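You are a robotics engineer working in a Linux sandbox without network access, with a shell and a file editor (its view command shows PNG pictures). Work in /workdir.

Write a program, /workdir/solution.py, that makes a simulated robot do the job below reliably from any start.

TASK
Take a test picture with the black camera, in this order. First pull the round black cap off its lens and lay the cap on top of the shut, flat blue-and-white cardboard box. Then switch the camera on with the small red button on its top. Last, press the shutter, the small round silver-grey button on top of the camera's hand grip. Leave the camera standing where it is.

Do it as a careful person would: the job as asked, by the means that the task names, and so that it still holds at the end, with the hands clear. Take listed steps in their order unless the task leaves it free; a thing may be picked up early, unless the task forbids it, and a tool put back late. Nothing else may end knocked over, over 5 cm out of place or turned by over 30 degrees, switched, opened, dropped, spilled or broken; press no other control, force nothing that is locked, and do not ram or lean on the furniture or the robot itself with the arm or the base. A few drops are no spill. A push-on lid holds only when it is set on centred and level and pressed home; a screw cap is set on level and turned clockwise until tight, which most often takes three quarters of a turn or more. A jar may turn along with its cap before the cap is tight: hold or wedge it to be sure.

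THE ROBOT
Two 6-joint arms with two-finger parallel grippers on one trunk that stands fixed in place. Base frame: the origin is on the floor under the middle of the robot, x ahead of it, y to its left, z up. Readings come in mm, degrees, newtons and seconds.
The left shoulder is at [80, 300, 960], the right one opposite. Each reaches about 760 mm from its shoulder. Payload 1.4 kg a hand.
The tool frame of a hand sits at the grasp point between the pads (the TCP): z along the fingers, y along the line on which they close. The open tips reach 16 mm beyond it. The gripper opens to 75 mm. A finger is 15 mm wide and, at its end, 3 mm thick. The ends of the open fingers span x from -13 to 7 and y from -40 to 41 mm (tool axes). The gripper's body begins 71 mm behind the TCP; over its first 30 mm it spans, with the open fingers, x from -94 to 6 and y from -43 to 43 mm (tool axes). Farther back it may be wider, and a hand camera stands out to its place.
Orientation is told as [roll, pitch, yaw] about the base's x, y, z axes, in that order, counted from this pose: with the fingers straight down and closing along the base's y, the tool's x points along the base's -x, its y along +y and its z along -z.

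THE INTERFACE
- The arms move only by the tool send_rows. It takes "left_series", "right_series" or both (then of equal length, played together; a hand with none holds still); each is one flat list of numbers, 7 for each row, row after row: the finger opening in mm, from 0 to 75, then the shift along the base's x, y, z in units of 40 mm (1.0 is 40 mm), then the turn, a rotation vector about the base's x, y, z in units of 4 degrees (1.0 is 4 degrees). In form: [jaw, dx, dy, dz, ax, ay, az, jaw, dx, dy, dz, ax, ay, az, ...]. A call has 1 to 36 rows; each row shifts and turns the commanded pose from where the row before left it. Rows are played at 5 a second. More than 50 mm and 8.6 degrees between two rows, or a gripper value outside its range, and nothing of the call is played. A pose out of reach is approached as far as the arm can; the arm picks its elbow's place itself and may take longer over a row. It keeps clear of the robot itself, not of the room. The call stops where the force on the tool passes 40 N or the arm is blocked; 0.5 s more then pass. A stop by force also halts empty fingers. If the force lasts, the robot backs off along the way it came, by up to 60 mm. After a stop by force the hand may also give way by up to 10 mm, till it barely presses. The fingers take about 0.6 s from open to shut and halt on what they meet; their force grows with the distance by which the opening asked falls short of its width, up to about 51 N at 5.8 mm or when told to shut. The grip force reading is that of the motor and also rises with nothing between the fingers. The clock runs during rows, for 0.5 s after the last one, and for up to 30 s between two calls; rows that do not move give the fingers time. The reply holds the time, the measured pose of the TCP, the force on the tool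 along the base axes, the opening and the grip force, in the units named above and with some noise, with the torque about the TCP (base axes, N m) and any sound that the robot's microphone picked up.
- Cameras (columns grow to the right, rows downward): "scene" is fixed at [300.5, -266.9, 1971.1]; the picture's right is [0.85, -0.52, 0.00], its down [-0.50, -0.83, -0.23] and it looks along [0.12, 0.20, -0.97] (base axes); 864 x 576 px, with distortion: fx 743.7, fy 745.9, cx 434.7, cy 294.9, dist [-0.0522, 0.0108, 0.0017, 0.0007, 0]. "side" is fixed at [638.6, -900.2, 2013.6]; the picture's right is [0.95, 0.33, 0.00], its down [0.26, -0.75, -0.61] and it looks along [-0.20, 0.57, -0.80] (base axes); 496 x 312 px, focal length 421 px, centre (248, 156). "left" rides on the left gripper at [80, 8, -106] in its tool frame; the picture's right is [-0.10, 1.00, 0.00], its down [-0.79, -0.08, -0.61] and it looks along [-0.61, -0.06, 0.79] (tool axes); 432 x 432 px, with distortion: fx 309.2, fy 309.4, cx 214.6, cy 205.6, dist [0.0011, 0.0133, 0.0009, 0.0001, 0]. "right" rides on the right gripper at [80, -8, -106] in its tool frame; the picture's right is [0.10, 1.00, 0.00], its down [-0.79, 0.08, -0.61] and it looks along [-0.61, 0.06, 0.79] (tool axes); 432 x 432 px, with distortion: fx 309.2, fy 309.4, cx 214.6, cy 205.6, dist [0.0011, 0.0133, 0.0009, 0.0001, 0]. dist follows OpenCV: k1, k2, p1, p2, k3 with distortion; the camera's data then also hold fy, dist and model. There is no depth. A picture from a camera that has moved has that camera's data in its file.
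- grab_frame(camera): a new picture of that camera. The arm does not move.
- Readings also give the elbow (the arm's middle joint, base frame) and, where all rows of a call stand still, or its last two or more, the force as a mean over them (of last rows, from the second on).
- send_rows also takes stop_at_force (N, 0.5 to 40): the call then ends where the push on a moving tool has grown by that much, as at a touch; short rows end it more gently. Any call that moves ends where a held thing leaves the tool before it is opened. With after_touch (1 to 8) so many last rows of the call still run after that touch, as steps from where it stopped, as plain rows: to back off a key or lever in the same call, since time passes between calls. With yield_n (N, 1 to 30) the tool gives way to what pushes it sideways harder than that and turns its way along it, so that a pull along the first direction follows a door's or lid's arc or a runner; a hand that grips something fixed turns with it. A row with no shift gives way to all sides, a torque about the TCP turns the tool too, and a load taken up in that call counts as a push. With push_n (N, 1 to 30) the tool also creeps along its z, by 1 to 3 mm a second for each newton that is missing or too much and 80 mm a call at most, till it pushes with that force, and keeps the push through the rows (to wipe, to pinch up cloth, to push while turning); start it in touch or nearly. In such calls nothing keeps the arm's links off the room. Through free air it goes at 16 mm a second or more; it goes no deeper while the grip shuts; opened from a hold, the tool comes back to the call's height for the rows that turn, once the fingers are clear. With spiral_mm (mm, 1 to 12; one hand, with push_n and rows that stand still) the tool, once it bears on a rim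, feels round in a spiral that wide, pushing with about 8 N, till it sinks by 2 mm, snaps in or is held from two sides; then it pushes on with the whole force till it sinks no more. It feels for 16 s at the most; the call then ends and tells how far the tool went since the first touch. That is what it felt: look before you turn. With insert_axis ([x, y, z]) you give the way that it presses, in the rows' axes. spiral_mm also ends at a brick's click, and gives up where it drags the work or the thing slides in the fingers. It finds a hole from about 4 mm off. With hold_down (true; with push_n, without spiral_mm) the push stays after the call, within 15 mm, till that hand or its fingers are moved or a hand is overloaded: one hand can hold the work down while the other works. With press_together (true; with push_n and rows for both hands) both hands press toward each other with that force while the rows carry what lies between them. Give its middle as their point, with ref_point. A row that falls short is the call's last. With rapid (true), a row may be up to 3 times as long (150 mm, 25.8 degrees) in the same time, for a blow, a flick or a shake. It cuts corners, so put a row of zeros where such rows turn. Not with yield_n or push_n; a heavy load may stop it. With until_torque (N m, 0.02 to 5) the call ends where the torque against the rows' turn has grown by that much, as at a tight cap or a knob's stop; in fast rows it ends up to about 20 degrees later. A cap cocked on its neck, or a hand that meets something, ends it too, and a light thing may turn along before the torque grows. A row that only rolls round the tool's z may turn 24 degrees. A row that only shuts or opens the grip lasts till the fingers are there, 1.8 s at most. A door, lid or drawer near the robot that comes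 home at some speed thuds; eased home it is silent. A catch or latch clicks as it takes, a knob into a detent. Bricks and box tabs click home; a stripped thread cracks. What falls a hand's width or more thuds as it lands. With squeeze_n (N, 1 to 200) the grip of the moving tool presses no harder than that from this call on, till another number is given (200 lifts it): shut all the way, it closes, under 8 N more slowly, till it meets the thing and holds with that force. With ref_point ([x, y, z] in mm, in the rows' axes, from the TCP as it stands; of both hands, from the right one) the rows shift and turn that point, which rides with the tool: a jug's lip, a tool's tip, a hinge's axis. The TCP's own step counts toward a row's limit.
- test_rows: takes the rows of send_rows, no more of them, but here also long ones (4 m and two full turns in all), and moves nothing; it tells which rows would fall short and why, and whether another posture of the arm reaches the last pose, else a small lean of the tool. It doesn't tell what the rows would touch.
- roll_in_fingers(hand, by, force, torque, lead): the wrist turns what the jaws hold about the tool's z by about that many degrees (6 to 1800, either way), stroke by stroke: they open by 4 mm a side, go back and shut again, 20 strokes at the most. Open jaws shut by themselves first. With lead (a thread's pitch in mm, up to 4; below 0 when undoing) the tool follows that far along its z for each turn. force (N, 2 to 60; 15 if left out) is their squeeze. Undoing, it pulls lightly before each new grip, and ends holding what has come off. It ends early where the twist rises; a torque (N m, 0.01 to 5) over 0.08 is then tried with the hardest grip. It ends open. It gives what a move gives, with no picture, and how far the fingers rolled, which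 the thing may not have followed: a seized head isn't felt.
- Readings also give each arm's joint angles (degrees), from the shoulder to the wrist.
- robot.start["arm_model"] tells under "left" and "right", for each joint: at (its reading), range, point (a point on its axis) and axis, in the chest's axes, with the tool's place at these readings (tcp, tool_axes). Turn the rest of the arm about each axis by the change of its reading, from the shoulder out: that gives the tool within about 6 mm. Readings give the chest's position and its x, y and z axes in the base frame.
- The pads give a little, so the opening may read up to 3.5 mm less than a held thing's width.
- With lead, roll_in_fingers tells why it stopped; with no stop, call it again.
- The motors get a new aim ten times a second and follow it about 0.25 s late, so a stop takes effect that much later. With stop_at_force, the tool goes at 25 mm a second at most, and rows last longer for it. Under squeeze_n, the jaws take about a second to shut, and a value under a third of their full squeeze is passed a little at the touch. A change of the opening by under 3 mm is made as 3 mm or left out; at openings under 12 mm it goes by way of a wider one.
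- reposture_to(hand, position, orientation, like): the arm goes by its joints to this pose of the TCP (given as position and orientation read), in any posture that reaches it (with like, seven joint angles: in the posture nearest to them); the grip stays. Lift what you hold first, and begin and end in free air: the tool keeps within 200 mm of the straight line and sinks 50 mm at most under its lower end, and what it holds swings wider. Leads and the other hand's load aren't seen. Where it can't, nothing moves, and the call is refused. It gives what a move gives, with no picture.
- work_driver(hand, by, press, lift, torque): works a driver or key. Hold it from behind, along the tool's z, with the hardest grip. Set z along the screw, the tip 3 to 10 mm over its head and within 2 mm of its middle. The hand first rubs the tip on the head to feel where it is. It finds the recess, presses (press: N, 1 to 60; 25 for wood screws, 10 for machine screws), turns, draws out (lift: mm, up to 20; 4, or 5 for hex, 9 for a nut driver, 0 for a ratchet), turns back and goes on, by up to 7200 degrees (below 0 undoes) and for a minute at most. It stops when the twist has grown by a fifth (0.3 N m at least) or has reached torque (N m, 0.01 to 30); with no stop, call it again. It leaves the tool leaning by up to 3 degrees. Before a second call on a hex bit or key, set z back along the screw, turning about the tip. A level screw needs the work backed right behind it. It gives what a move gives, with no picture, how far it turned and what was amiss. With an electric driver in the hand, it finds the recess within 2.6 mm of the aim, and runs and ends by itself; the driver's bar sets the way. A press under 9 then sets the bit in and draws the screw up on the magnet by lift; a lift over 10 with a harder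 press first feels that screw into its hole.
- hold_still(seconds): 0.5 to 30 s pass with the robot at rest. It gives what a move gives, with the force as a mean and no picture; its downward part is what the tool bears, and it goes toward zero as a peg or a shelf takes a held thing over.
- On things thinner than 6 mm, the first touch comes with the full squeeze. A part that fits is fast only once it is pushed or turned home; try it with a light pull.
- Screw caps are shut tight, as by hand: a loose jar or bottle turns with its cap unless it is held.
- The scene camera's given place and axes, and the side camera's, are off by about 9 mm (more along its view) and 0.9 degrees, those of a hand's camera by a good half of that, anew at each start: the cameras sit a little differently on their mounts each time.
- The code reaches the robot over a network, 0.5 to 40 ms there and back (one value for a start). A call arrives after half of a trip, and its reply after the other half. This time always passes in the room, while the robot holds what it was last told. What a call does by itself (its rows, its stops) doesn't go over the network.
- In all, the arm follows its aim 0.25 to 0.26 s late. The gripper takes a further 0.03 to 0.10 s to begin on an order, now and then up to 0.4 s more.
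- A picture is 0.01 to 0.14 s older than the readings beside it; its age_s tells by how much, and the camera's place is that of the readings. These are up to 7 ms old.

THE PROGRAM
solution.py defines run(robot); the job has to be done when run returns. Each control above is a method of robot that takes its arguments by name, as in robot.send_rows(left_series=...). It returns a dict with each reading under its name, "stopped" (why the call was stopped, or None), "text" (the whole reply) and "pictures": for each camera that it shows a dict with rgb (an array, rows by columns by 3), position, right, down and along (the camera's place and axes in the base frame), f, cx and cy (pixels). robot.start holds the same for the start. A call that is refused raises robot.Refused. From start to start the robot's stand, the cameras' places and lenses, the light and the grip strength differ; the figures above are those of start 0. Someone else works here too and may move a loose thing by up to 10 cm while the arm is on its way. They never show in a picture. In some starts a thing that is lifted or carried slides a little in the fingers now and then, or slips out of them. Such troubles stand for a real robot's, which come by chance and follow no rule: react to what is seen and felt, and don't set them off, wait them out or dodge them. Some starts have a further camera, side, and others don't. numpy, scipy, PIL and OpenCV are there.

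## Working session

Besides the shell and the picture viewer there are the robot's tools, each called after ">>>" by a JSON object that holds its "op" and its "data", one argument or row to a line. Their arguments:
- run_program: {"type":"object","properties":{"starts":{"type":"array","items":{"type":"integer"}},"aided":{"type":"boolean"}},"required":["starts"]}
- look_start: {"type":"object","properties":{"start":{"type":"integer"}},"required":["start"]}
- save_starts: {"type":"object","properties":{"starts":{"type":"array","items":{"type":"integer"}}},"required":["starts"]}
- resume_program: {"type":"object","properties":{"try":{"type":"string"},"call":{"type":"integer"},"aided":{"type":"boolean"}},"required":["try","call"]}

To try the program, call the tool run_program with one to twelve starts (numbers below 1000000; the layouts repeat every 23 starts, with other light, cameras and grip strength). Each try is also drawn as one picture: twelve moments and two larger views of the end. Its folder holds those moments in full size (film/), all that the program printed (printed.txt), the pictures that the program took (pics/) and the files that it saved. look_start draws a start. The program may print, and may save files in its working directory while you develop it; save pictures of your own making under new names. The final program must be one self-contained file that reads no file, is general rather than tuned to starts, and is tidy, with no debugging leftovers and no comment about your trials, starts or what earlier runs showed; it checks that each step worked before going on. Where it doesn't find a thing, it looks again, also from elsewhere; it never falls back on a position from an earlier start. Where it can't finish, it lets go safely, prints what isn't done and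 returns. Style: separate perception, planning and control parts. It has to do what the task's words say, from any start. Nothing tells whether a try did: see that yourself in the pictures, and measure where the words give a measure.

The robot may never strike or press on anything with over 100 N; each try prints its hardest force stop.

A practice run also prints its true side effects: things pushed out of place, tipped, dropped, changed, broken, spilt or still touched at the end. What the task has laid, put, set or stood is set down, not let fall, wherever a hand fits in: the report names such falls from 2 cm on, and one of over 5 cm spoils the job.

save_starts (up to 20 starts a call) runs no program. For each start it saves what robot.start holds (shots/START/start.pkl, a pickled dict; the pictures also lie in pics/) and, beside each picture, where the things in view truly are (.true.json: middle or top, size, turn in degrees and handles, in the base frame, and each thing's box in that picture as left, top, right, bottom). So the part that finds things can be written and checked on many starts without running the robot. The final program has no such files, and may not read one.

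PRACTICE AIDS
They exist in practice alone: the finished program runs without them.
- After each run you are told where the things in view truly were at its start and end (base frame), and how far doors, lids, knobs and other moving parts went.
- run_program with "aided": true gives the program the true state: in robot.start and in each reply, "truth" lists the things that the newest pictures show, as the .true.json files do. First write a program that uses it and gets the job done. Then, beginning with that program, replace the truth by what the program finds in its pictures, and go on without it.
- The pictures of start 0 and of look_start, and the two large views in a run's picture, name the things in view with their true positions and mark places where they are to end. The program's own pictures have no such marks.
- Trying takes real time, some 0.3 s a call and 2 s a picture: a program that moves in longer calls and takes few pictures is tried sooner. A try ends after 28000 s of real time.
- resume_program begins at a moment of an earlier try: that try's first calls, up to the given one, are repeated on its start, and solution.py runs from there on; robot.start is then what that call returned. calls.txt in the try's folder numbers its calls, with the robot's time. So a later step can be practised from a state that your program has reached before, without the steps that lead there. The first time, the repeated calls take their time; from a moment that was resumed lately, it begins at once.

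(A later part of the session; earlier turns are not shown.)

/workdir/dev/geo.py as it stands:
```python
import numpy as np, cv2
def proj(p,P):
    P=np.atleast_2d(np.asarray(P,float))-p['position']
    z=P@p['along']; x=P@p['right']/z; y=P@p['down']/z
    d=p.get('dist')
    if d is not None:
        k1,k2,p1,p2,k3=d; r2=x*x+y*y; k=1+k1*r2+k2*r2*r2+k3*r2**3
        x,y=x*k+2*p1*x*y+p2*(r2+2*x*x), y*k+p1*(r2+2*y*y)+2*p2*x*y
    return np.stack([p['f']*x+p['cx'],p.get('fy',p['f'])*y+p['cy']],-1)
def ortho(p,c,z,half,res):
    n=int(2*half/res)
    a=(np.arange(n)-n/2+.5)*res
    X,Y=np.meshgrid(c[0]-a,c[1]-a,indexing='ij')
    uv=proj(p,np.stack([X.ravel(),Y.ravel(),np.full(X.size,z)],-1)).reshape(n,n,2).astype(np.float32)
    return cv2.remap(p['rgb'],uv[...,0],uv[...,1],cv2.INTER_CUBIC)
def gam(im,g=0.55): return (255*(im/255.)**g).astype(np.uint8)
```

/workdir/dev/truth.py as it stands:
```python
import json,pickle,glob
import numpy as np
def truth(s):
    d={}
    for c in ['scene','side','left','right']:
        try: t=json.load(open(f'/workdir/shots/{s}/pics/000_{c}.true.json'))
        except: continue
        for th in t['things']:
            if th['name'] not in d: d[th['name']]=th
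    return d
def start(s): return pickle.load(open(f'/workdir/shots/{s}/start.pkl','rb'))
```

View /workdir/dev/z.png

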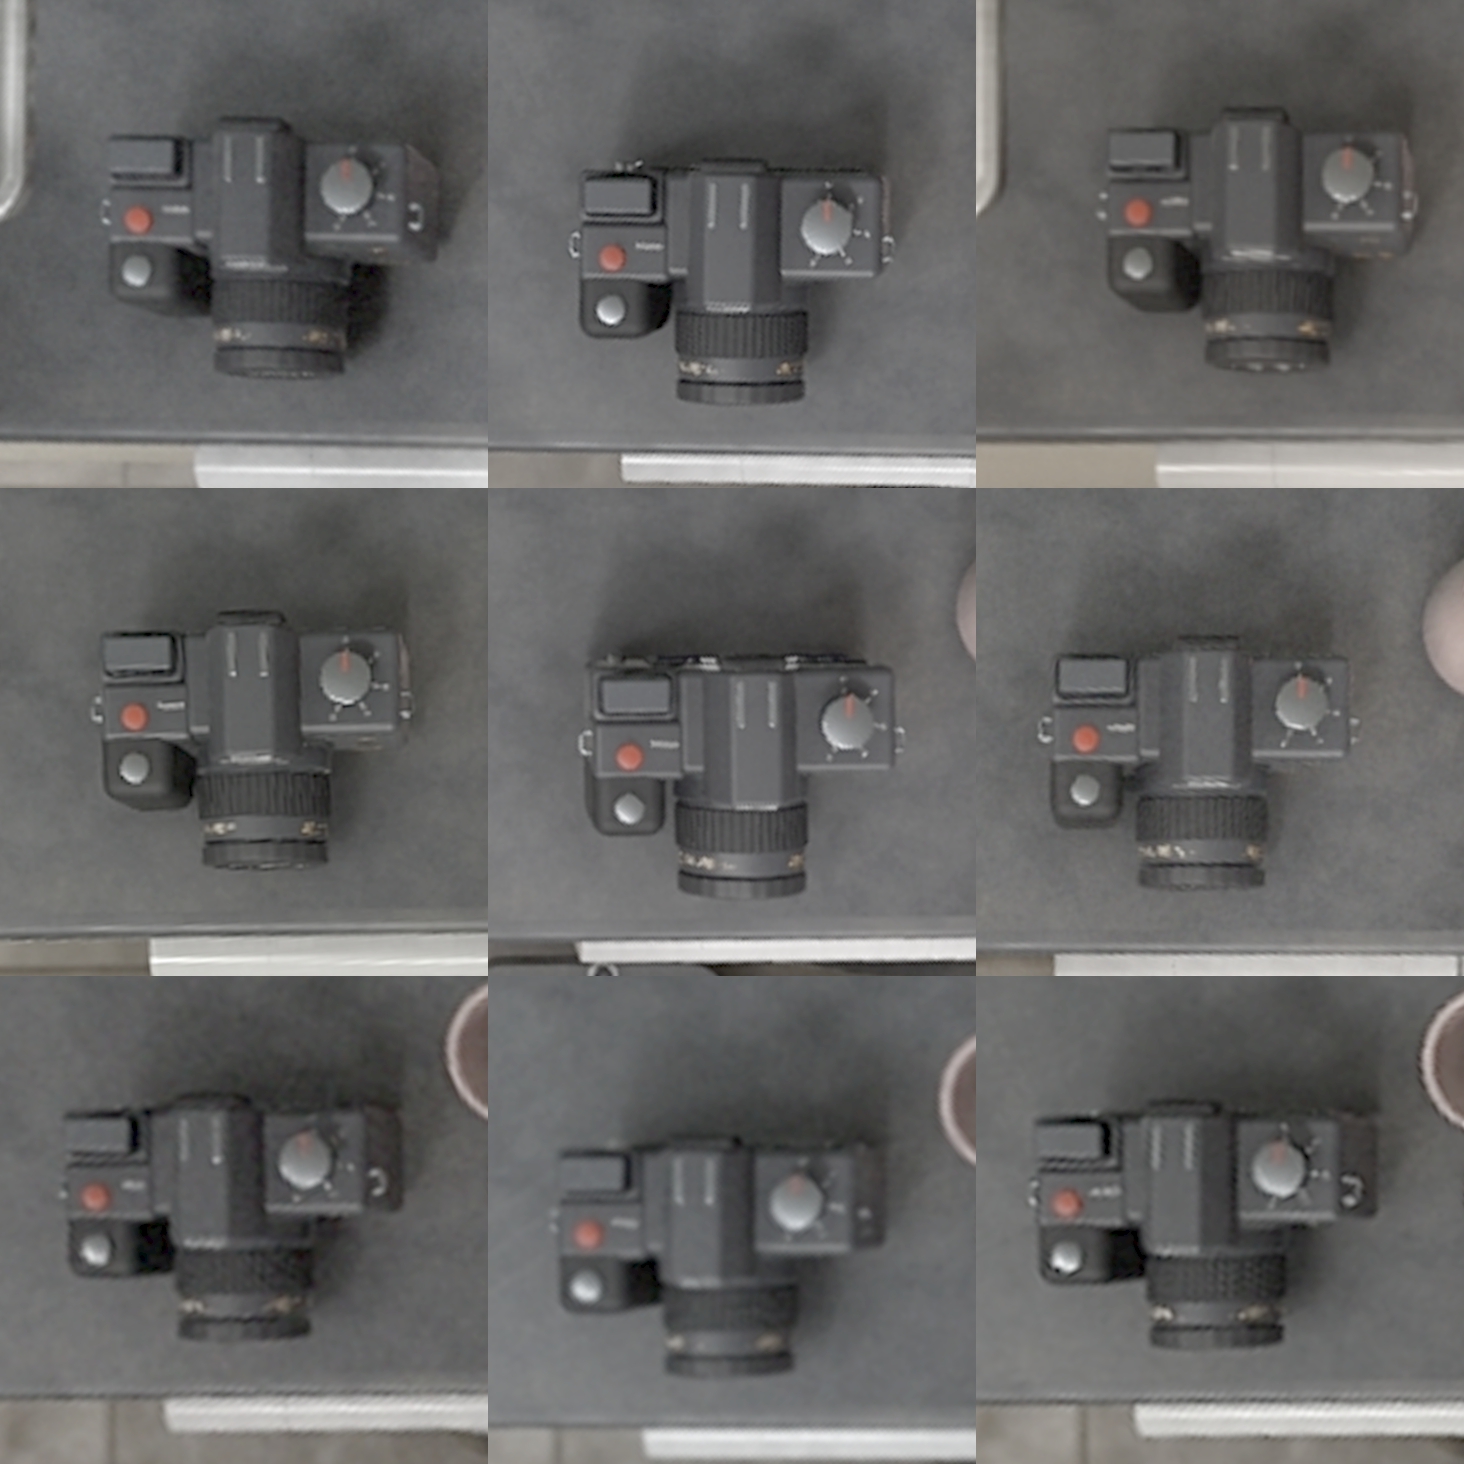

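```bash
cd /workdir/dev; cat > kin.py <<'E'
import numpy as np
from scipy.spatial.transform import Rotation as Rot
from scipy.optimize import least_squares
R0=np.diag([-1.,1,-1])
def rpy(o): return Rot.from_euler('xyz',o,degrees=True).as_matrix()@R0
def pose(yaw,pitch,roll=0):
    "pitch>0: fingers lean forward"
    return Rot.from_euler('z',yaw,degrees=True).as_matrix()@Rot.from_euler('y',-pitch,degrees=True).as_matrix()@Rot.from_euler('z',roll,degrees=True).as_matrix()@R0
class Kin:
    def __init__(s,st,hand):
        m=st['arm_model'][hand]; s.idx=[0,1,3,4,5,6]
        s.at=np.array(m['at'])[s.idx]; s.rng=np.array(m['range'])[s.idx]
        c=np.array(st['chest position'])
        s.pt=np.array(m['point'])[s.idx]+c; s.ax=np.array(m['axis'])[s.idx]; s.ax/=np.linalg.norm(s.ax,axis=1)[:,None]
        s.tcp=np.array(m['tcp'])+c; s.R=np.array(m['tool_axes']).T
    def fk(s,q,pts=False):
        R=np.eye(3); t=np.zeros(3); P=[]
        for a,p,d in zip(s.ax,s.pt,np.radians(q-s.at)):
            P.append(R@p+t)
            Q=Rot.from_rotvec(a*d).as_matrix()
            t=R@(p-Q@p)+t; R=R@Q
        if pts: return np.array(P)
        return R@s.tcp+t, R@s.R
    def ik(s,p,R,q0=None):
        q0=s.at if q0 is None else q0
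        def f(q):
            a,B=s.fk(q); return np.r_[a-p,200*Rot.from_matrix(B@R.T).as_rotvec()]
        r=least_squares(f,np.clip(q0,s.rng[:,0]+.1,s.rng[:,1]-.1),bounds=(s.rng[:,0],s.rng[:,1]))
        return r.x,np.linalg.norm(r.fun)
E
python3 -c "
from truth import *; from kin import *
np.set_printoptions(precision=0,suppress=True,linewidth=200)
st=start(0); K=Kin(st,'right'); L=Kin(st,'left')
print(K.rng.T)
for cap in [(385,38,937),(435,-62,937),(435,-12,937)]:
  for th in [0,30,45,60,75,90,105]:
    q,e=K.ik(np.array(cap)-[8,0,0],pose(0,th)); print('grasp',cap,th,q,round(e,1))
for b in [(494,-364,953),(544,-464,953),(520,-415,953)]:
  for th,yaw in [(0,0),(0,-100),(-20,-120),(-30,-120),(-30,-90),(10,0),(20,0),(-20,100)]:
    q,e=K.ik(np.array(b),pose(yaw,th)); print('place',b,th,yaw,q,round(e,1))
for b in [(447,92,992),(497,42,992),(497,-8,992)]:
  for th,yaw in [(0,0),(0,40),(15,40),(25,40),(0,-40),(15,-30),(25,-30),(25,0)]:
    q,e=K.ik(np.array(b),pose(yaw,th)); q2,e2=L.ik(np.array(b),pose(yaw,th)); print('press',b,th,yaw,q,round(e,1),q2,round(e2,1))
"
```

```text
[[-148.  -88.    2.  -88.    2. -118.]
 [ 173.  118.  175.   88.  178.  118.]]
grasp (385, 38, 937) 0 [43. 55. 35. 88. 90. 43.] 10.3
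grasp (385, 38, 937) 30 [ 51.  31.  76.  53. 113.  47.] 0.0
grasp (385, 38, 937) 45 [ 56.  24.  92.  35. 126.  46.] 0.0
grasp (385, 38, 937) 60 [ 60.  19. 106.  13. 139.  41.] 0.0
grasp (385, 38, 937) 75 [ 64.  20. 120. -19. 150.  28.] 0.0
grasp (385, 38, 937) 90 [ 66.  30. 129. -69. 156.  -0.] 0.0
grasp (385, 38, 937) 105 [ 66.  36. 128. -88. 154. -13.] 33.4
grasp (435, -62, 937) 0 [30. 51. 40. 88. 90. 30.] 1.2
grasp (435, -62, 937) 30 [ 36.  22.  90.  43. 107.  33.] 0.0
grasp (435, -62, 937) 45 [ 40.  13. 107.  22. 117.  31.] 0.0
grasp (435, -62, 937) 60 [ 44.   9. 122.  -2. 127.  26.] 0.0
grasp (435, -62, 937) 75 [ 48.  10. 136. -34. 135.  16.] 0.0
grasp (435, -62, 937) 90 [ 50.  22. 144. -76. 140.  -0.] 0.0
grasp (435, -62, 937) 105 [ 50.  27. 143. -88. 140.  -7.] 35.9
grasp (435, -12, 937) 0 [35. 56. 33. 88. 90. 35.] 13.9
grasp (435, -12, 937) 30 [ 42.  30.  78.  49. 109.  38.] 0.0
grasp (435, -12, 937) 45 [ 46.  21.  97.  28. 120.  36.] 0.0
grasp (435, -12, 937) 60 [ 50.  16. 112.   3. 131.  30.] 0.0
grasp (435, -12, 937) 75 [ 53.  17. 126. -29. 140.  19.] 0.0
grasp (435, -12, 937) 90 [ 55.  28. 134. -71. 145.  -0.] 0.0
grasp (435, -12, 937) 105 [ 55.  34. 133. -88. 144.  -9.] 31.1
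place (494, -364, 953) 0 0 [-8. 50. 39. 88. 90. -8.] 10.5
place (494, -364, 953) 0 -100 [-14.  40.  57.  83.  90.  86.] 0.0
place (494, -364, 953) -20 -120 [-21.  31.  77.  69.  70.  99.] 0.0
place (494, -364, 953) -30 -120 [-24.  31.  81.  64.  60.  97.] 0.0
place (494, -364, 953) -30 -90 [-23.  49.  53.  88.  62.  66.] 12.7
place (494, -364, 953) 10 0 [-8. 40. 55. 74. 89. -8.] 0.0
place (494, -364, 953) 20 0 [-9. 29. 75. 57. 87. -8.] 0.0
place (494, -364, 953) -20 100 [  4.  33.  74.  71. 110. -96.] 0.0
place (544, -464, 953) 0 0 [-17.  61.  21.  88.  90. -18.] 45.7
place (544, -464, 953) 0 -100 [-24.  56.  29.  88.  89.  77.] 26.9
place (544, -464, 953) -20 -120 [-30.  57.  32.  88.  70.  91.] 9.6
place (544, -464, 953) -30 -120 [-32.  59.  32.  88.  60.  88.] 6.1
place (544, -464, 953) -30 -90 [-31.  60.  34.  88.  62.  64.] 58.2
place (544, -464, 953) 10 0 [-18.  63.  15.  88.  87. -18.] 20.4
place (544, -464, 953) 20 0 [-19.  53.  33.  75.  84. -18.] 0.0
place (544, -464, 953) -20 100 [  -8.   47.   51.   76.  109. -109.] 0.0
place (520, -415, 953) 0 0 [-13.  55.  30.  88.  90. -13.] 26.9
place (520, -415, 953) 0 -100 [-19.  50.  40.  88.  90.  81.] 8.6
place (520, -415, 953) -20 -120 [-26.  44.  56.  79.  70.  94.] 0.0
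place (520, -415, 953) -30 -120 [-29.  44.  60.  75.  60.  91.] 0.0
place (520, -415, 953) -30 -90 [-27.  54.  43.  88.  62.  64.] 35.1
place (520, -415, 953) 10 0 [-14.  57.  25.  88.  88. -13.] 0.1
place (520, -415, 953) 20 0 [-14.  38.  59.  63.  85. -14.] 0.0
place (520, -415, 953) -20 100 [  -2.   39.   65.   72.  110. -103.] 0.0
press (447, 92, 992) 0 0 [42. 60. 16. 88. 89. 44.] 73.8 [26. 44. 42. 88. 90. 26.] 24.3
press (447, 92, 992) 0 40 [45. 61. 14. 87. 90.  5.] 81.8 [23. 41. 47. 88. 90. 63.] 15.4
press (447, 92, 992) 15 40 [45. 60. 14. 82. 91.  5.] 42.4 [ 28.  40.  46.  88. 104.  68.] 0.5
press (447, 92, 992) 25 40 [46. 60. 14. 78. 92.  5.] 15.8 [ 32.  36.  55.  82. 114.  70.] 0.0
press (447, 92, 992) 0 -40 [41. 57. 22. 88. 89. 83.] 57.6 [ 29.  45.  41.  88.  90. -11.] 26.1
press (447, 92, 992) 15 -30 [ 45.  58.  18.  88. 104.  74.] 51.9 [28. 36. 54. 75. 90. -2.] 0.0
press (447, 92, 992) 25 -30 [ 48.  59.  16.  88. 115.  74.] 45.1 [28. 24. 74. 57. 89. -2.] 0.0
press (447, 92, 992) 25 0 [ 48.  60.  14.  82. 108.  44.] 27.2 [ 30.  26.  71.  62. 102.  28.] 0.0
press (497, 42, 992) 0 0 [35. 61. 14. 88. 89. 37.] 78.4 [28. 55. 25. 88. 89. 29.] 54.7
press (497, 42, 992) 0 40 [38. 61. 14. 87. 90. -2.] 84.3 [26. 52. 30. 88. 89. 67.] 42.6
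press (497, 42, 992) 15 40 [38. 60. 14. 81. 89. -2.] 44.6 [ 30.  52.  28.  88. 104.  69.] 29.0
press (497, 42, 992) 25 40 [38. 60. 14. 77. 89. -2.] 17.9 [ 34.  52.  27.  88. 114.  71.] 20.2
press (497, 42, 992) 0 -40 [33. 59. 19. 88. 89. 76.] 62.9 [31. 55. 24. 88. 90. -9.] 57.8
press (497, 42, 992) 15 -30 [ 38.  60.  14.  88. 104.  66.] 52.4 [31. 58. 15. 88. 90.  1.] 17.8
press (497, 42, 992) 25 -30 [ 41.  61.  14.  87. 114.  67.] 42.4 [31. 45. 39. 70. 90.  1.] 0.0
press (497, 42, 992) 25 0 [ 40.  60.  14.  80. 106.  36.] 26.1 [ 32.  51.  29.  79. 103.  30.] 0.0
press (497, -8, 992) 0 0 [31. 57. 21. 88. 89. 32.] 63.4 [32. 59. 19. 88. 89. 34.] 67.8
press (497, -8, 992) 0 40 [34. 58. 19. 88. 90. -6.] 67.5 [30. 56. 24. 88. 89. 72.] 53.7
press (497, -8, 992) 15 40 [34. 59. 14. 86. 88. -6.] 28.2 [ 35.  56.  22.  88. 104.  73.] 43.5
press (497, -8, 992) 25 40 [33. 59. 14. 82. 87. -6.] 1.9 [ 38.  56.  21.  88. 114.  74.] 36.6
press (497, -8, 992) 0 -40 [29. 54. 26. 88. 89. 71.] 49.9 [36. 59. 17. 88. 90. -5.] 72.5
press (497, -8, 992) 15 -30 [ 34.  56.  21.  88. 103.  62.] 35.8 [35. 60. 14. 84. 91.  5.] 33.2
press (497, -8, 992) 25 -30 [ 37.  57.  19.  88. 113.  63.] 23.9 [35. 59. 14. 81. 92.  5.] 6.8
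press (497, -8, 992) 25 0 [ 36.  59.  14.  85. 104.  33.] 8.2 [ 37.  59.  14.  83. 105.  34.] 13.7
```

```bash
cd /workdir/dev; cat > lib0.py <<'E'
import pickle, json
import numpy as np, cv2
from scipy.spatial.transform import Rotation as Rot
from scipy.optimize import least_squares
np.set_printoptions(precision=1,suppress=True,linewidth=200)
R0=np.diag([-1.,1,-1])
def rpy(o): return Rot.from_euler('xyz',o,degrees=True).as_matrix()@R0
def pose(yaw,pitch,roll=0):
    return Rot.from_euler('z',yaw,degrees=True).as_matrix()@Rot.from_euler('y',-pitch,degrees=True).as_matrix()@Rot.from_euler('z',roll,degrees=True).as_matrix()@R0
def rv(R): return np.degrees(Rot.from_matrix(R).as_rotvec())
LOG=[]
class Arm:
    def __init__(s,robot,hand):
        s.robot=robot; s.hand=hand; s.read(robot.start); s.cp=s.p.copy(); s.cR=s.R.copy(); s.jaw=float(np.clip(s.gap,0,75))
    def read(s,r):
        h=s.hand; s.r=r
        s.p=np.array(r[h+'_position']); s.R=rpy(r[h+'_orientation']); s.F=np.array(r[h+'_wrist_force']); s.gap=r[h+'_finger_gap']; s.q=np.array(r[h+'_joint angles'])[[0,1,3,4,5,6]]
    def send(s,rows,**kw):
        r=s.robot.send_rows(**{s.hand+'_series':[float(v) for row in rows for v in row]},**kw); s.read(r)
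        if r['stopped']: print('  STOPPED',r['stopped'])
        return r
    def go(s,p=None,R=None,jaw=None,step=25,turn=6,rest=0,**kw):
        p=s.cp if p is None else np.array(p,float); R=s.cR if R is None else R
        if jaw is not None: s.jaw=jaw
        d=p-s.cp; w=rv(R@s.cR.T)
        n=int(max(1,np.ceil(np.linalg.norm(d)/step),np.ceil(np.linalg.norm(w)/turn)))
        rows=[[s.jaw,*(d/n/40),*(w/n/4)]]*n+[[s.jaw,0,0,0,0,0,0]]*rest
        for i in range(0,len(rows),36):
            r=s.send(rows[i:i+36],**kw)
        s.cp=p.copy(); s.cR=R
        print(s.hand,'t',r['time_s'],'cmd',p,'err',s.p-p,'rot err',rv(s.R@R.T),'F',s.F,'gap',s.gap,r[s.hand+'_grasp_force'],'q',s.q, 'pics',list(r.get('pictures',{})))
        return r
def snap(robot,cam,tag):
    r=robot.grab_frame(camera=cam); r=dict(r); r['tag']=tag; r['cam']=cam; LOG.append(r); return r
def dump(): pickle.dump(LOG,open('log.pkl','wb'))
def thing(r,name):
    t=r['truth']
    if isinstance(t,dict): t=t.get('things',t)
    for x in t:
        if x['name']==name: return x
E
cat > e1.py <<'E'
def run(robot):
    print(robot.start['truth'])
    cap=np.array(thing(robot.start,'lens cap')['centre'])
    R=Arm(robot,'right'); L=Arm(robot,'left')
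    r=R.go([290,-300,1000]); print(r['text']); print(r.keys())
    R.go([330,-250,1090],pose(0,30))
    R.go(cap+[20,0,110],pose(0,30)); r=snap(robot,'right','a'); print(r['text'], r.keys(), r.get('truth'))
    R.go(cap+[-20,0,70],pose(0,15)); snap(robot,'right','b')
    R.go(cap+[-50,0,50],pose(0,30)); snap(robot,'right','c')
    R.go(cap+[-50,0,30],pose(0,45)); snap(robot,'right','d')
    R.go(cap+[-55,0,20],pose(0,60)); snap(robot,'right','e')
    R.go(cap+[-55,0,10],pose(0,75)); snap(robot,'right','f')
    R.go(cap+[-55,0,5],pose(0,88)); snap(robot,'right','g'); snap(robot,'scene','g')
    dump()
E
cat lib0.py e1.py > ../solution.py
```

```text
(no output)
```

>>> {"op": "run_program", "data": {
  "starts": [2],
  "aided": true
}}

```text
start 2: the program ran to its end; ended at 13 s after 17 calls; force stops 0; side effects: none; picture: runs/003_start2/film.png
truly, at the start (base frame, mm): lens focus ring middle [457.0, -12.0, 937.0], turned to 0.0 degrees (shut 0.0, open 90.0); camera box middle [544.0, -414.0, 918.0], turned -104.0 degrees; camera power button middle [497.0, 42.0, 973.0], slid to -0.0 (shut 0.0, open 2.0); shutter button middle [474.0, 42.0, 973.0], slid to -0.0 (shut 0.0, open 2.0); rinse button middle [377.0, -296.0, 754.0], slid to -0.0 (shut 0.0, open 2.0); start button middle [377.0, -339.0, 756.0], slid to -0.0 (shut 0.0, open 2.0); soak button middle [377.0, -259.0, 754.0], slid to -0.0 (shut 0.0, open 2.0); hot button middle [377.0, -222.0, 754.0], slid to -0.0 (shut 0.0, open 2.0); program dial middle [369.0, -461.0, 771.0], turned to 0.0 degrees (shut 0.0, open 324.0); latte mug middle [471.0, -207.0, 964.0], turned 166.0 degrees; camera box lid middle [544.0, -414.0, 939.0], turned to -0.0 degrees (shut 0.0, open 150.0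); tea mug middle [541.0, -152.0, 954.0], turned 167.0 degrees; soap drawer middle [442.0, -46.0, 791.0], slid to 0.0 (shut 0.0, open 190.0); lens cap middle [435.0, -12.0, 937.0], turned -90.0 degrees; mode dial middle [512.0, -54.0, 978.0], turned to 0.0 degrees (shut 0.0, open 200.0); camera battery middle [524.0, 39.0, 962.0], turned -90.0 degrees
truly, at the end (base frame, mm): lens focus ring middle [457.0, -12.0, 937.0], turned to 0.0 degrees (shut 0.0, open 90.0); camera box middle [544.0, -414.0, 918.0], turned -104.0 degrees; camera power button middle [497.0, 42.0, 973.0], slid to -0.0 (shut 0.0, open 2.0); shutter button middle [474.0, 42.0, 973.0], slid to -0.0 (shut 0.0, open 2.0); lens cap middle [435.0, -12.0, 937.0], turned -90.0 degrees; camera middle [501.0, -10.0, 948.0], turned -90.0 degrees; mode dial middle [512.0, -54.0, 978.0], turned to 0.0 degrees (shut 0.0, open 200.0); camera battery middle [524.0, 39.0, 962.0], turned -90.0 degrees; soap drawer middle [442.0, -46.0, 791.0], slid to 0.0 (shut 0.0, open 190.0); latte mug middle [471.0, -207.0, 964.0], turned 166.0 degrees; tea mug middle [541.0, -152.0, 954.0], turned 167.0 degrees; tumbler middle [670.0, 60.0, 946.0], turned -90.0 degrees; drink bottle middle [800.0, -122.0, 1018.0], turned -70.0 degrees; camera box lid middle [544.0, -414.0, 939.0], turned to -0.0 degrees (shut 0.0, open 150.0); left fryer drawer middle [728.0, -291.0, 992.0], slid to 0.0 (shut 0.0, open 200.0)
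truly, parts that move: lens focus ring turns from 0 (shut) to 90 (open) degrees: 0 at the start, 0 to 0 on the way, 0 at the end; camera power button slides from 0 (shut) to 2 (open) mm: -0 at the start, -0 to -0 on the way, -0 at the end; shutter button slides from 0 (shut) to 2 (open) mm: -0 at the start, -0 to -0 on the way, -0 at the end; rinse button slides from 0 (shut) to 2 (open) mm: -0 at the start, -0 to -0 on the way, -0 at the end; start button slides from 0 (shut) to 2 (open) mm: -0 at the start, -0 to -0 on the way, -0 at the end; soak button slides from 0 (shut) to 2 (open) mm: -0 at the start, -0 to -0 on the way, -0 at the end; hot button slides from 0 (shut) to 2 (open) mm: -0 at the start, -0 to -0 on the way, -0 at the end; program dial turns from 0 (shut) to 324 (open) degrees: 0 at the start, 0 to 0 on the way, 0 at the end
tilt': 0, 'foot_top_z': [942.0, 982.0]}, {'name': 'camera', 'centre': [501.0, -10.0, 948.0], 'size': [151.0, 82.0, 96.0], 'yaw': -90.0, 'tilt': 0, 'foot_top_z': [900.0, 996.0]}, {'name': 'tea mug', 'centre': [541.0, -152.0, 954.0], 'size': [106.0, 72.0, 108.0], 'yaw': 167.0, 'tilt': 0, 'foot_top_z': [900.0, 1008.0], 'handles': [[497.0, -142.0, 963.0]]}, {'name': 'latte mug', 'centre': [471.0, -207.0, 964.0], 'size': [112.0, 75.0, 127.0], 'yaw': 166.0, 'tilt': 0, 'foot_top_z': [900.0, 1027.0], 'handles': [[425.0, -195.0, 974.0]]}, {'name': 'tumbler', 'centre': [670.0, 60.0, 946.0], 'size': [80.0, 78.0, 92.0], 'yaw': -90.0, 'tilt': 0, 'foot_top_z': [900.0, 992.0]}, {'name': 'soap drawer', 'centre': [442.0, -46.0, 791.0], 'handles': [[381.0, -61.0, 777.0]], 'moves': 'slides', 'axis': [-1.0, 0.0, 0.0], 'now': 0.0, 'shut_open': [0.0, 190.0]}, {'name': 'drink bottle', 'centre': [800.0, -122.0, 1018.0], 'size': [70.0, 70.0, 236.0], 'yaw':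 -70.0, 'tilt': 0, 'foot_top_z': [900.0, 1136.0]}, {'name': 'bottle cap', 'centre': [800.0, -122.0, 1122.0], 'size': [44.0, 44.0, 34.0], 'yaw': -70.0, 'tilt': 0, 'foot_top_z': [1105.0, 1139.0]}, {'name': 'left heat dial', 'centre': [712.0, -246.0, 1192.0], 'handles': [[710.0, -246.0, 1193.0]], 'moves': 'turns', 'axis': [0.86, -0.05, -0.5], 'pivot': [718.0, -246.0, 1188.0], 'now': 0.0, 'shut_open': [0.0, 300.0]}, {'name': 'left fryer drawer', 'centre': [728.0, -291.0, 992.0], 'handles': [[629.0, -265.0, 1010.0]], 'moves': 'slides', 'axis': [-1.0, 0.05, 0.0], 'now': 0.0, 'shut_open': [0.0, 200.0]}]
right t 7.2 cmd [ 415.  -12. 1007.] err [13.8 -1.3 11.1] rot err [-0.2 -5.8  0.2] F [-7.9 -8.1 -5.3] gap 74.9 0.0 q [ 39.3  45.4  31.4  86.9 103.1  37.2] pics []
right t 8.5 cmd [385. -12. 987.] err [12.5 -2.2  3.6] rot err [-0.6 -4.4  0.3] F [4.7 5.3 1.3] gap 74.9 0.0 q [ 45.7  21.7  78.8  54.2 114.1  39.7] pics []
right t 9.7 cmd [385. -12. 967.] err [13.6 -2.2  6.9] rot err [-0.1 -4.3 -0.2] F [3.7 4.5 1.2] gap 74.9 0.0 q [ 49.9  13.5  99.8  30.1 125.6  37.9] pics []
right t 10.8 cmd [380. -12. 957.] err [13.8 -2.4  8.4] rot err [-0.2 -4.6  0. ] F [-0.2 -1.5  0.7] gap 74.9 0.0 q [ 54.7   8.8 117.7   3.  137.5  31. ] pics []
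right t 12.1 cmd [380. -12. 947.] err [13.9 -1.6 15.7] rot err [ 0.4 -5.2  0.2] F [-0.1  0.   4.6] gap 74.9 0.0 q [ 58.1  11.3 132.3 -35.6 146.5  15.6] pics []
right t 13.3 cmd [380. -12. 942.] err [14.2 -1.8 14.8] rot err [ 0.4 -5.6  0.1] F [1.3 0.  2.1] gap 74.9 0.0 q [ 59.9  24.8 139.  -80.9 149.7  -5.8] pics []
```

```bash
cd /workdir; ls -R runs/003_start2; cat runs/003_start2/calls.txt; cut -c1-600 runs/003_start2/printed.txt
```

```text
runs/003_start2:
calls.txt
film
film.png
log.pkl
pics
printed.txt
solution.py

runs/003_start2/film:
00_0s.png
01_0s.png
02_6s.png
03_6s.png
04_6s.png
05_12s.png
06_12s.png
07_13s.png
08_13s.png
09_13s.png
10_13s.png
11_13s.png

runs/003_start2/pics:
000_left.json
000_left.png
000_right.json
000_right.png
000_scene.json
000_scene.png
000_side.json
000_side.png
005_right.json
005_right.png
007_right.json
007_right.png
009_right.json
009_right.png
011_right.json
011_right.png
013_right.json
013_right.png
016_right.json
016_right.png
018_right.json
018_right.png
019_scene.json
019_scene.png
1 1.6 s send_rows
2 3.3 s send_rows
3 6.0 s send_rows
4 6.1 s grab_frame
5 7.2 s send_rows
6 7.2 s grab_frame
7 8.5 s send_rows
8 8.5 s grab_frame
9 9.7 s send_rows
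10 9.7 s grab_frame
11 10.8 s send_rows
12 10.9 s grab_frame
13 12.1 s send_rows
14 12.1 s grab_frame
15 13.3 s send_rows
16 13.3 s grab_frame
17 13.3 s grab_frame
[{'name': 'lens focus ring', 'centre': [457.0, -12.0, 937.0], 'handles': [[462.0, -12.0, 937.0]], 'moves': 'turns', 'axis': [-1.0, 0.0, 0.0], 'pivot': [474.0, -12.0, 937.0], 'now': 0.0, 'shut_open': [0.0, 90.0]}, {'name': 'camera box', 'centre': [544.0, -414.0, 918.0], 'size': [204.0, 176.0, 37.0], 'yaw': -104.0, 'tilt': 0, 'foot_top_z': [900.0, 937.0]}, {'name': 'camera power button', 'centre': [497.0, 42.0, 973.0], 'handles': [[497.0, 42.0, 976.0]], 'moves': 'slides', 'axis': [0.0, 0.0, -1.0], 'now': -0.0, 'shut_open': [0.0, 2.0]}, {'name': 'shutter button', 'centre': [474.0, 42.0, 973.0], '
right t 1.6 cmd [ 290. -300. 1000.] err [ 0.1 -1.1 -5.4] rot err [ 0.   0.7 -0. ] F [-0.4  0.6 -2.7] gap 74.9 0.1 q [ -0.5   1.1 100.3  79.4  89.6  -0.4] pics []
time_s: 1.6
left_position: [306.9, 299.7, 884.6]
left_orientation: [0.3, -0.4, -0.5]
left_wrist_force: [0.5, -0.1, 0.1]
left_ft_torque: [0.02, -0.04, 0.01]
left_finger_gap: 74.9
left_grasp_force: 0.0
left_joint angles: [0.3, 7.8, 0.0, 118.3, 53.4, 90.3, -0.2]
left_elbow: [116.0, 299.9, 1222.1]
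right_position: [290.1, -301.1, 994.6]
right_orientation: [0.4, 0.8, -0.1]
right_wrist_force: [-0.4, 0.6, -2.7]
right_ft_torque: [-0.01, -0.11, -0.01]
right_finger_gap: 74.9
right_grasp_force: 0.1
right_joint angles: [-0.5, 1.1, 0.0, 100.3, 79.4, 89.6, -0.4]
right_elbow: [84.9, -300.1, 1224.1]
right joints allow a turn about the tool's z of: [120.0, -120.0]
chest position: [-0.1, -0.1, 960.0]
chest axes: [[1.0, 0.0, 0.0], [0.0, 1.0, 0.0], [0.0, 0.0, 1.0]]
dict_keys(['stopped', 'text', 'time_s', 'left_position', 'left_orientation', 'left_wrist_force', 'left_ft_torque', 'left_finger_gap', 'left_grasp_force', 'left_joint angles', 'left_elbow', 'right_position', 'right_orientation', 'right_wrist_force', 'right_ft_torque', 'right_finger_gap', 'right_grasp_force', 'right_joint angles', 'right_elbow', "right joints allow a turn about the tool's z of", 'chest position', 'chest axes', 'truth', 'pictures'])
right t 3.3 cmd [ 330. -250. 1090.] err [-2.7 -1.5 -5.8] rot err [-0.1  1.3  0.1] F [ 1.5  0.4 -0.5] gap 74.9 0.1 q [ 12.2 -12.2  93.1  71.1  95.8  10.6] pics []
right t 6.0 cmd [ 455.  -12. 1047.] err [-0.5 -1.7 -3.4] rot err [-0.4  0.8  0.3] F [2.4 2.4 1.9] gap 74.9 0.0 q [ 39.2  47.8  21.9  86.9 108.2  35.1] pics []
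taken dict_keys(['stopped', 'text', 'taken', 'truth', 'pictures', 'tag', 'cam']) [{'name': 'lens focus ring', 'centre': [457.0, -12.0, 937.0], 'handles': [[462.0, -12.0, 937.0]], 'moves': 'turns', 'axis': [-1.0, 0.0, 0.0], 'pivot': [474.0, -12.0, 937.0], 'now': 0.0, 'shut_open': [0.0, 90.0]}, {'name': 'camera box', 'centre': [544.0, -414.0, 918.0], 'size': [204.0, 176.0, 37.0], 'yaw': -104.0, 'tilt': 0, 'foot_top_z': [900.0, 937.0]}, {'name': 'camera power button', 'centre': [497.0, 42.0, 973.0], 'handles': [[497.0, 42.0, 976.0]], 'moves': 'slides', 'axis': [0.0, 0.0, -1.0], 'now': -0.0, 'shut
right t 7.2 cmd [ 415.  -12. 1007.] err [13.8 -1.3 11.1] rot err [-0.2 -5.8  0.2] F [-7.9 -8.1 -5.3] gap 74.9 0.0 q [ 39.3  45.4  31.4  86.9 103.1  37.2] pics []
right t 8.5 cmd [385. -12. 987.] err [12.5 -2.2  3.6] rot err [-0.6 -4.4  0.3] F [4.7 5.3 1.3] gap 74.9 0.0 q [ 45.7  21.7  78.8  54.2 114.1  39.7] pics []
right t 9.7 cmd [385. -12. 967.] err [13.6 -2.2  6.9] rot err [-0.1 -4.3 -0.2] F [3.7 4.5 1.2] gap 74.9 0.0 q [ 49.9  13.5  99.8  30.1 125.6  37.9] pics []
right t 10.8 cmd [380. -12. 957.] err [13.8 -2.4  8.4] rot err [-0.2 -4.6  0. ] F [-0.2 -1.5  0.7] gap 74.9 0.0 q [ 54.7   8.8 117.7   3.  137.5  31. ] pics []
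right t 12.1 cmd [380. -12. 947.] err [13.9 -1.6 15.7] rot err [ 0.4 -5.2  0.2] F [-0.1  0.   4.6] gap 74.9 0.0 q [ 58.1  11.3 132.3 -35.6 146.5  15.6] pics []
right t 13.3 cmd [380. -12. 942.] err [14.2 -1.8 14.8] rot err [ 0.4 -5.6  0.1] F [1.3 0.  2.1] gap 74.9 0.0 q [ 59.9  24.8 139.  -80.9 149.7  -5.8] pics []
```

View /workdir/runs/003_start2/film.png

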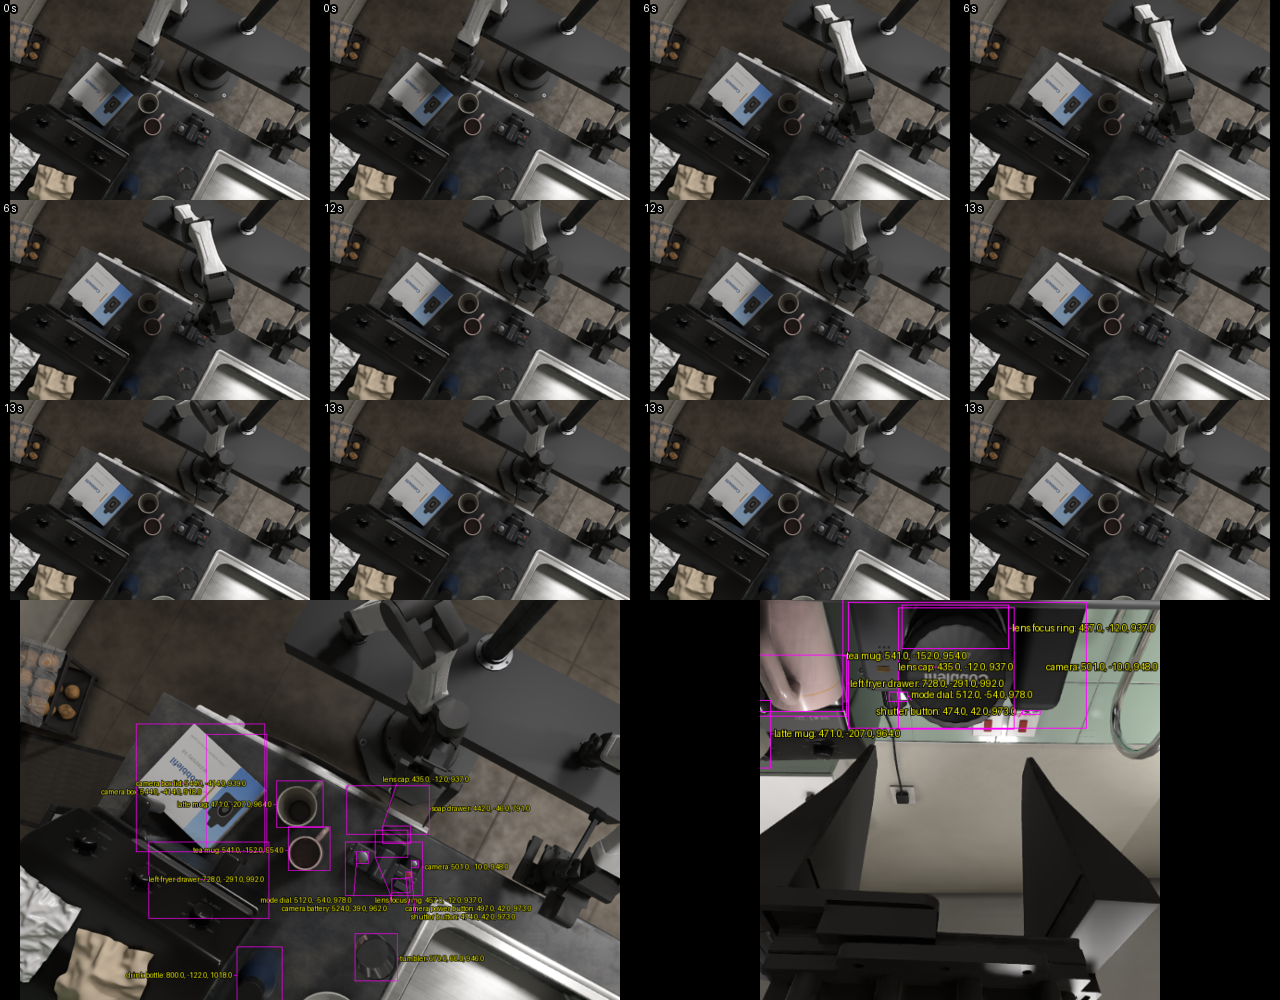

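```bash
cd /workdir/dev; cat > mont.py <<'E'
import sys,pickle,cv2,numpy as np
from geo import *
def mont(ims,cols,out,scale=1.5):
    ims=[cv2.resize(i,None,fx=scale,fy=scale,interpolation=cv2.INTER_CUBIC) for i in ims]
    h=max(i.shape[0] for i in ims); w=max(i.shape[1] for i in ims)
    ims=[cv2.copyMakeBorder(i,0,h-i.shape[0],0,w-i.shape[1],0) for i in ims]
    while len(ims)%cols: ims.append(np.zeros_like(ims[0]))
    cv2.imwrite(out,np.vstack([np.hstack(ims[i:i+cols]) for i in range(0,len(ims),cols)])[:,:,::-1])
if __name__=='__main__':
    L=pickle.load(open(sys.argv[1]+'/log.pkl','rb'))
    ims=[]
    for r in L:
        if r['cam'] in('left','right'):
            im=gam(r['pictures'][r['cam']]['rgb'],0.65)[::-1,::-1].copy(); cv2.putText(im,str(r['tag']),(5,20),0,.6,(255,255,0),1); ims.append(im)
    mont(ims,int(sys.argv[2]),'z.png',float(sys.argv[3]))
E
python3 mont.py ../runs/003_start2 3 1.4; python3 -c "
import pickle
L=pickle.load(open('../runs/003_start2/log.pkl','rb'))
print(L[0]['taken'],L[0]['text'],{k:v for k,v in L[0]['pictures']['right'].items() if k!='rgb'})"
```

```text
 taken {'position': array([ 333.1,  -20.9, 1097.5]), 'right': array([-0.0881,  0.9946, -0.0553]), 'down': array([0.3897, 0.0855, 0.917 ]), 'along': array([ 0.9168,  0.0592, -0.3951]), 'f': 309.2, 'cx': 214.6, 'cy': 205.6, 'fy': 309.4, 'dist': array([0.0011, 0.0133, 0.0009, 0.0001, 0.    ]), 'model': 'radial', 'age_s': 0.034}
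```

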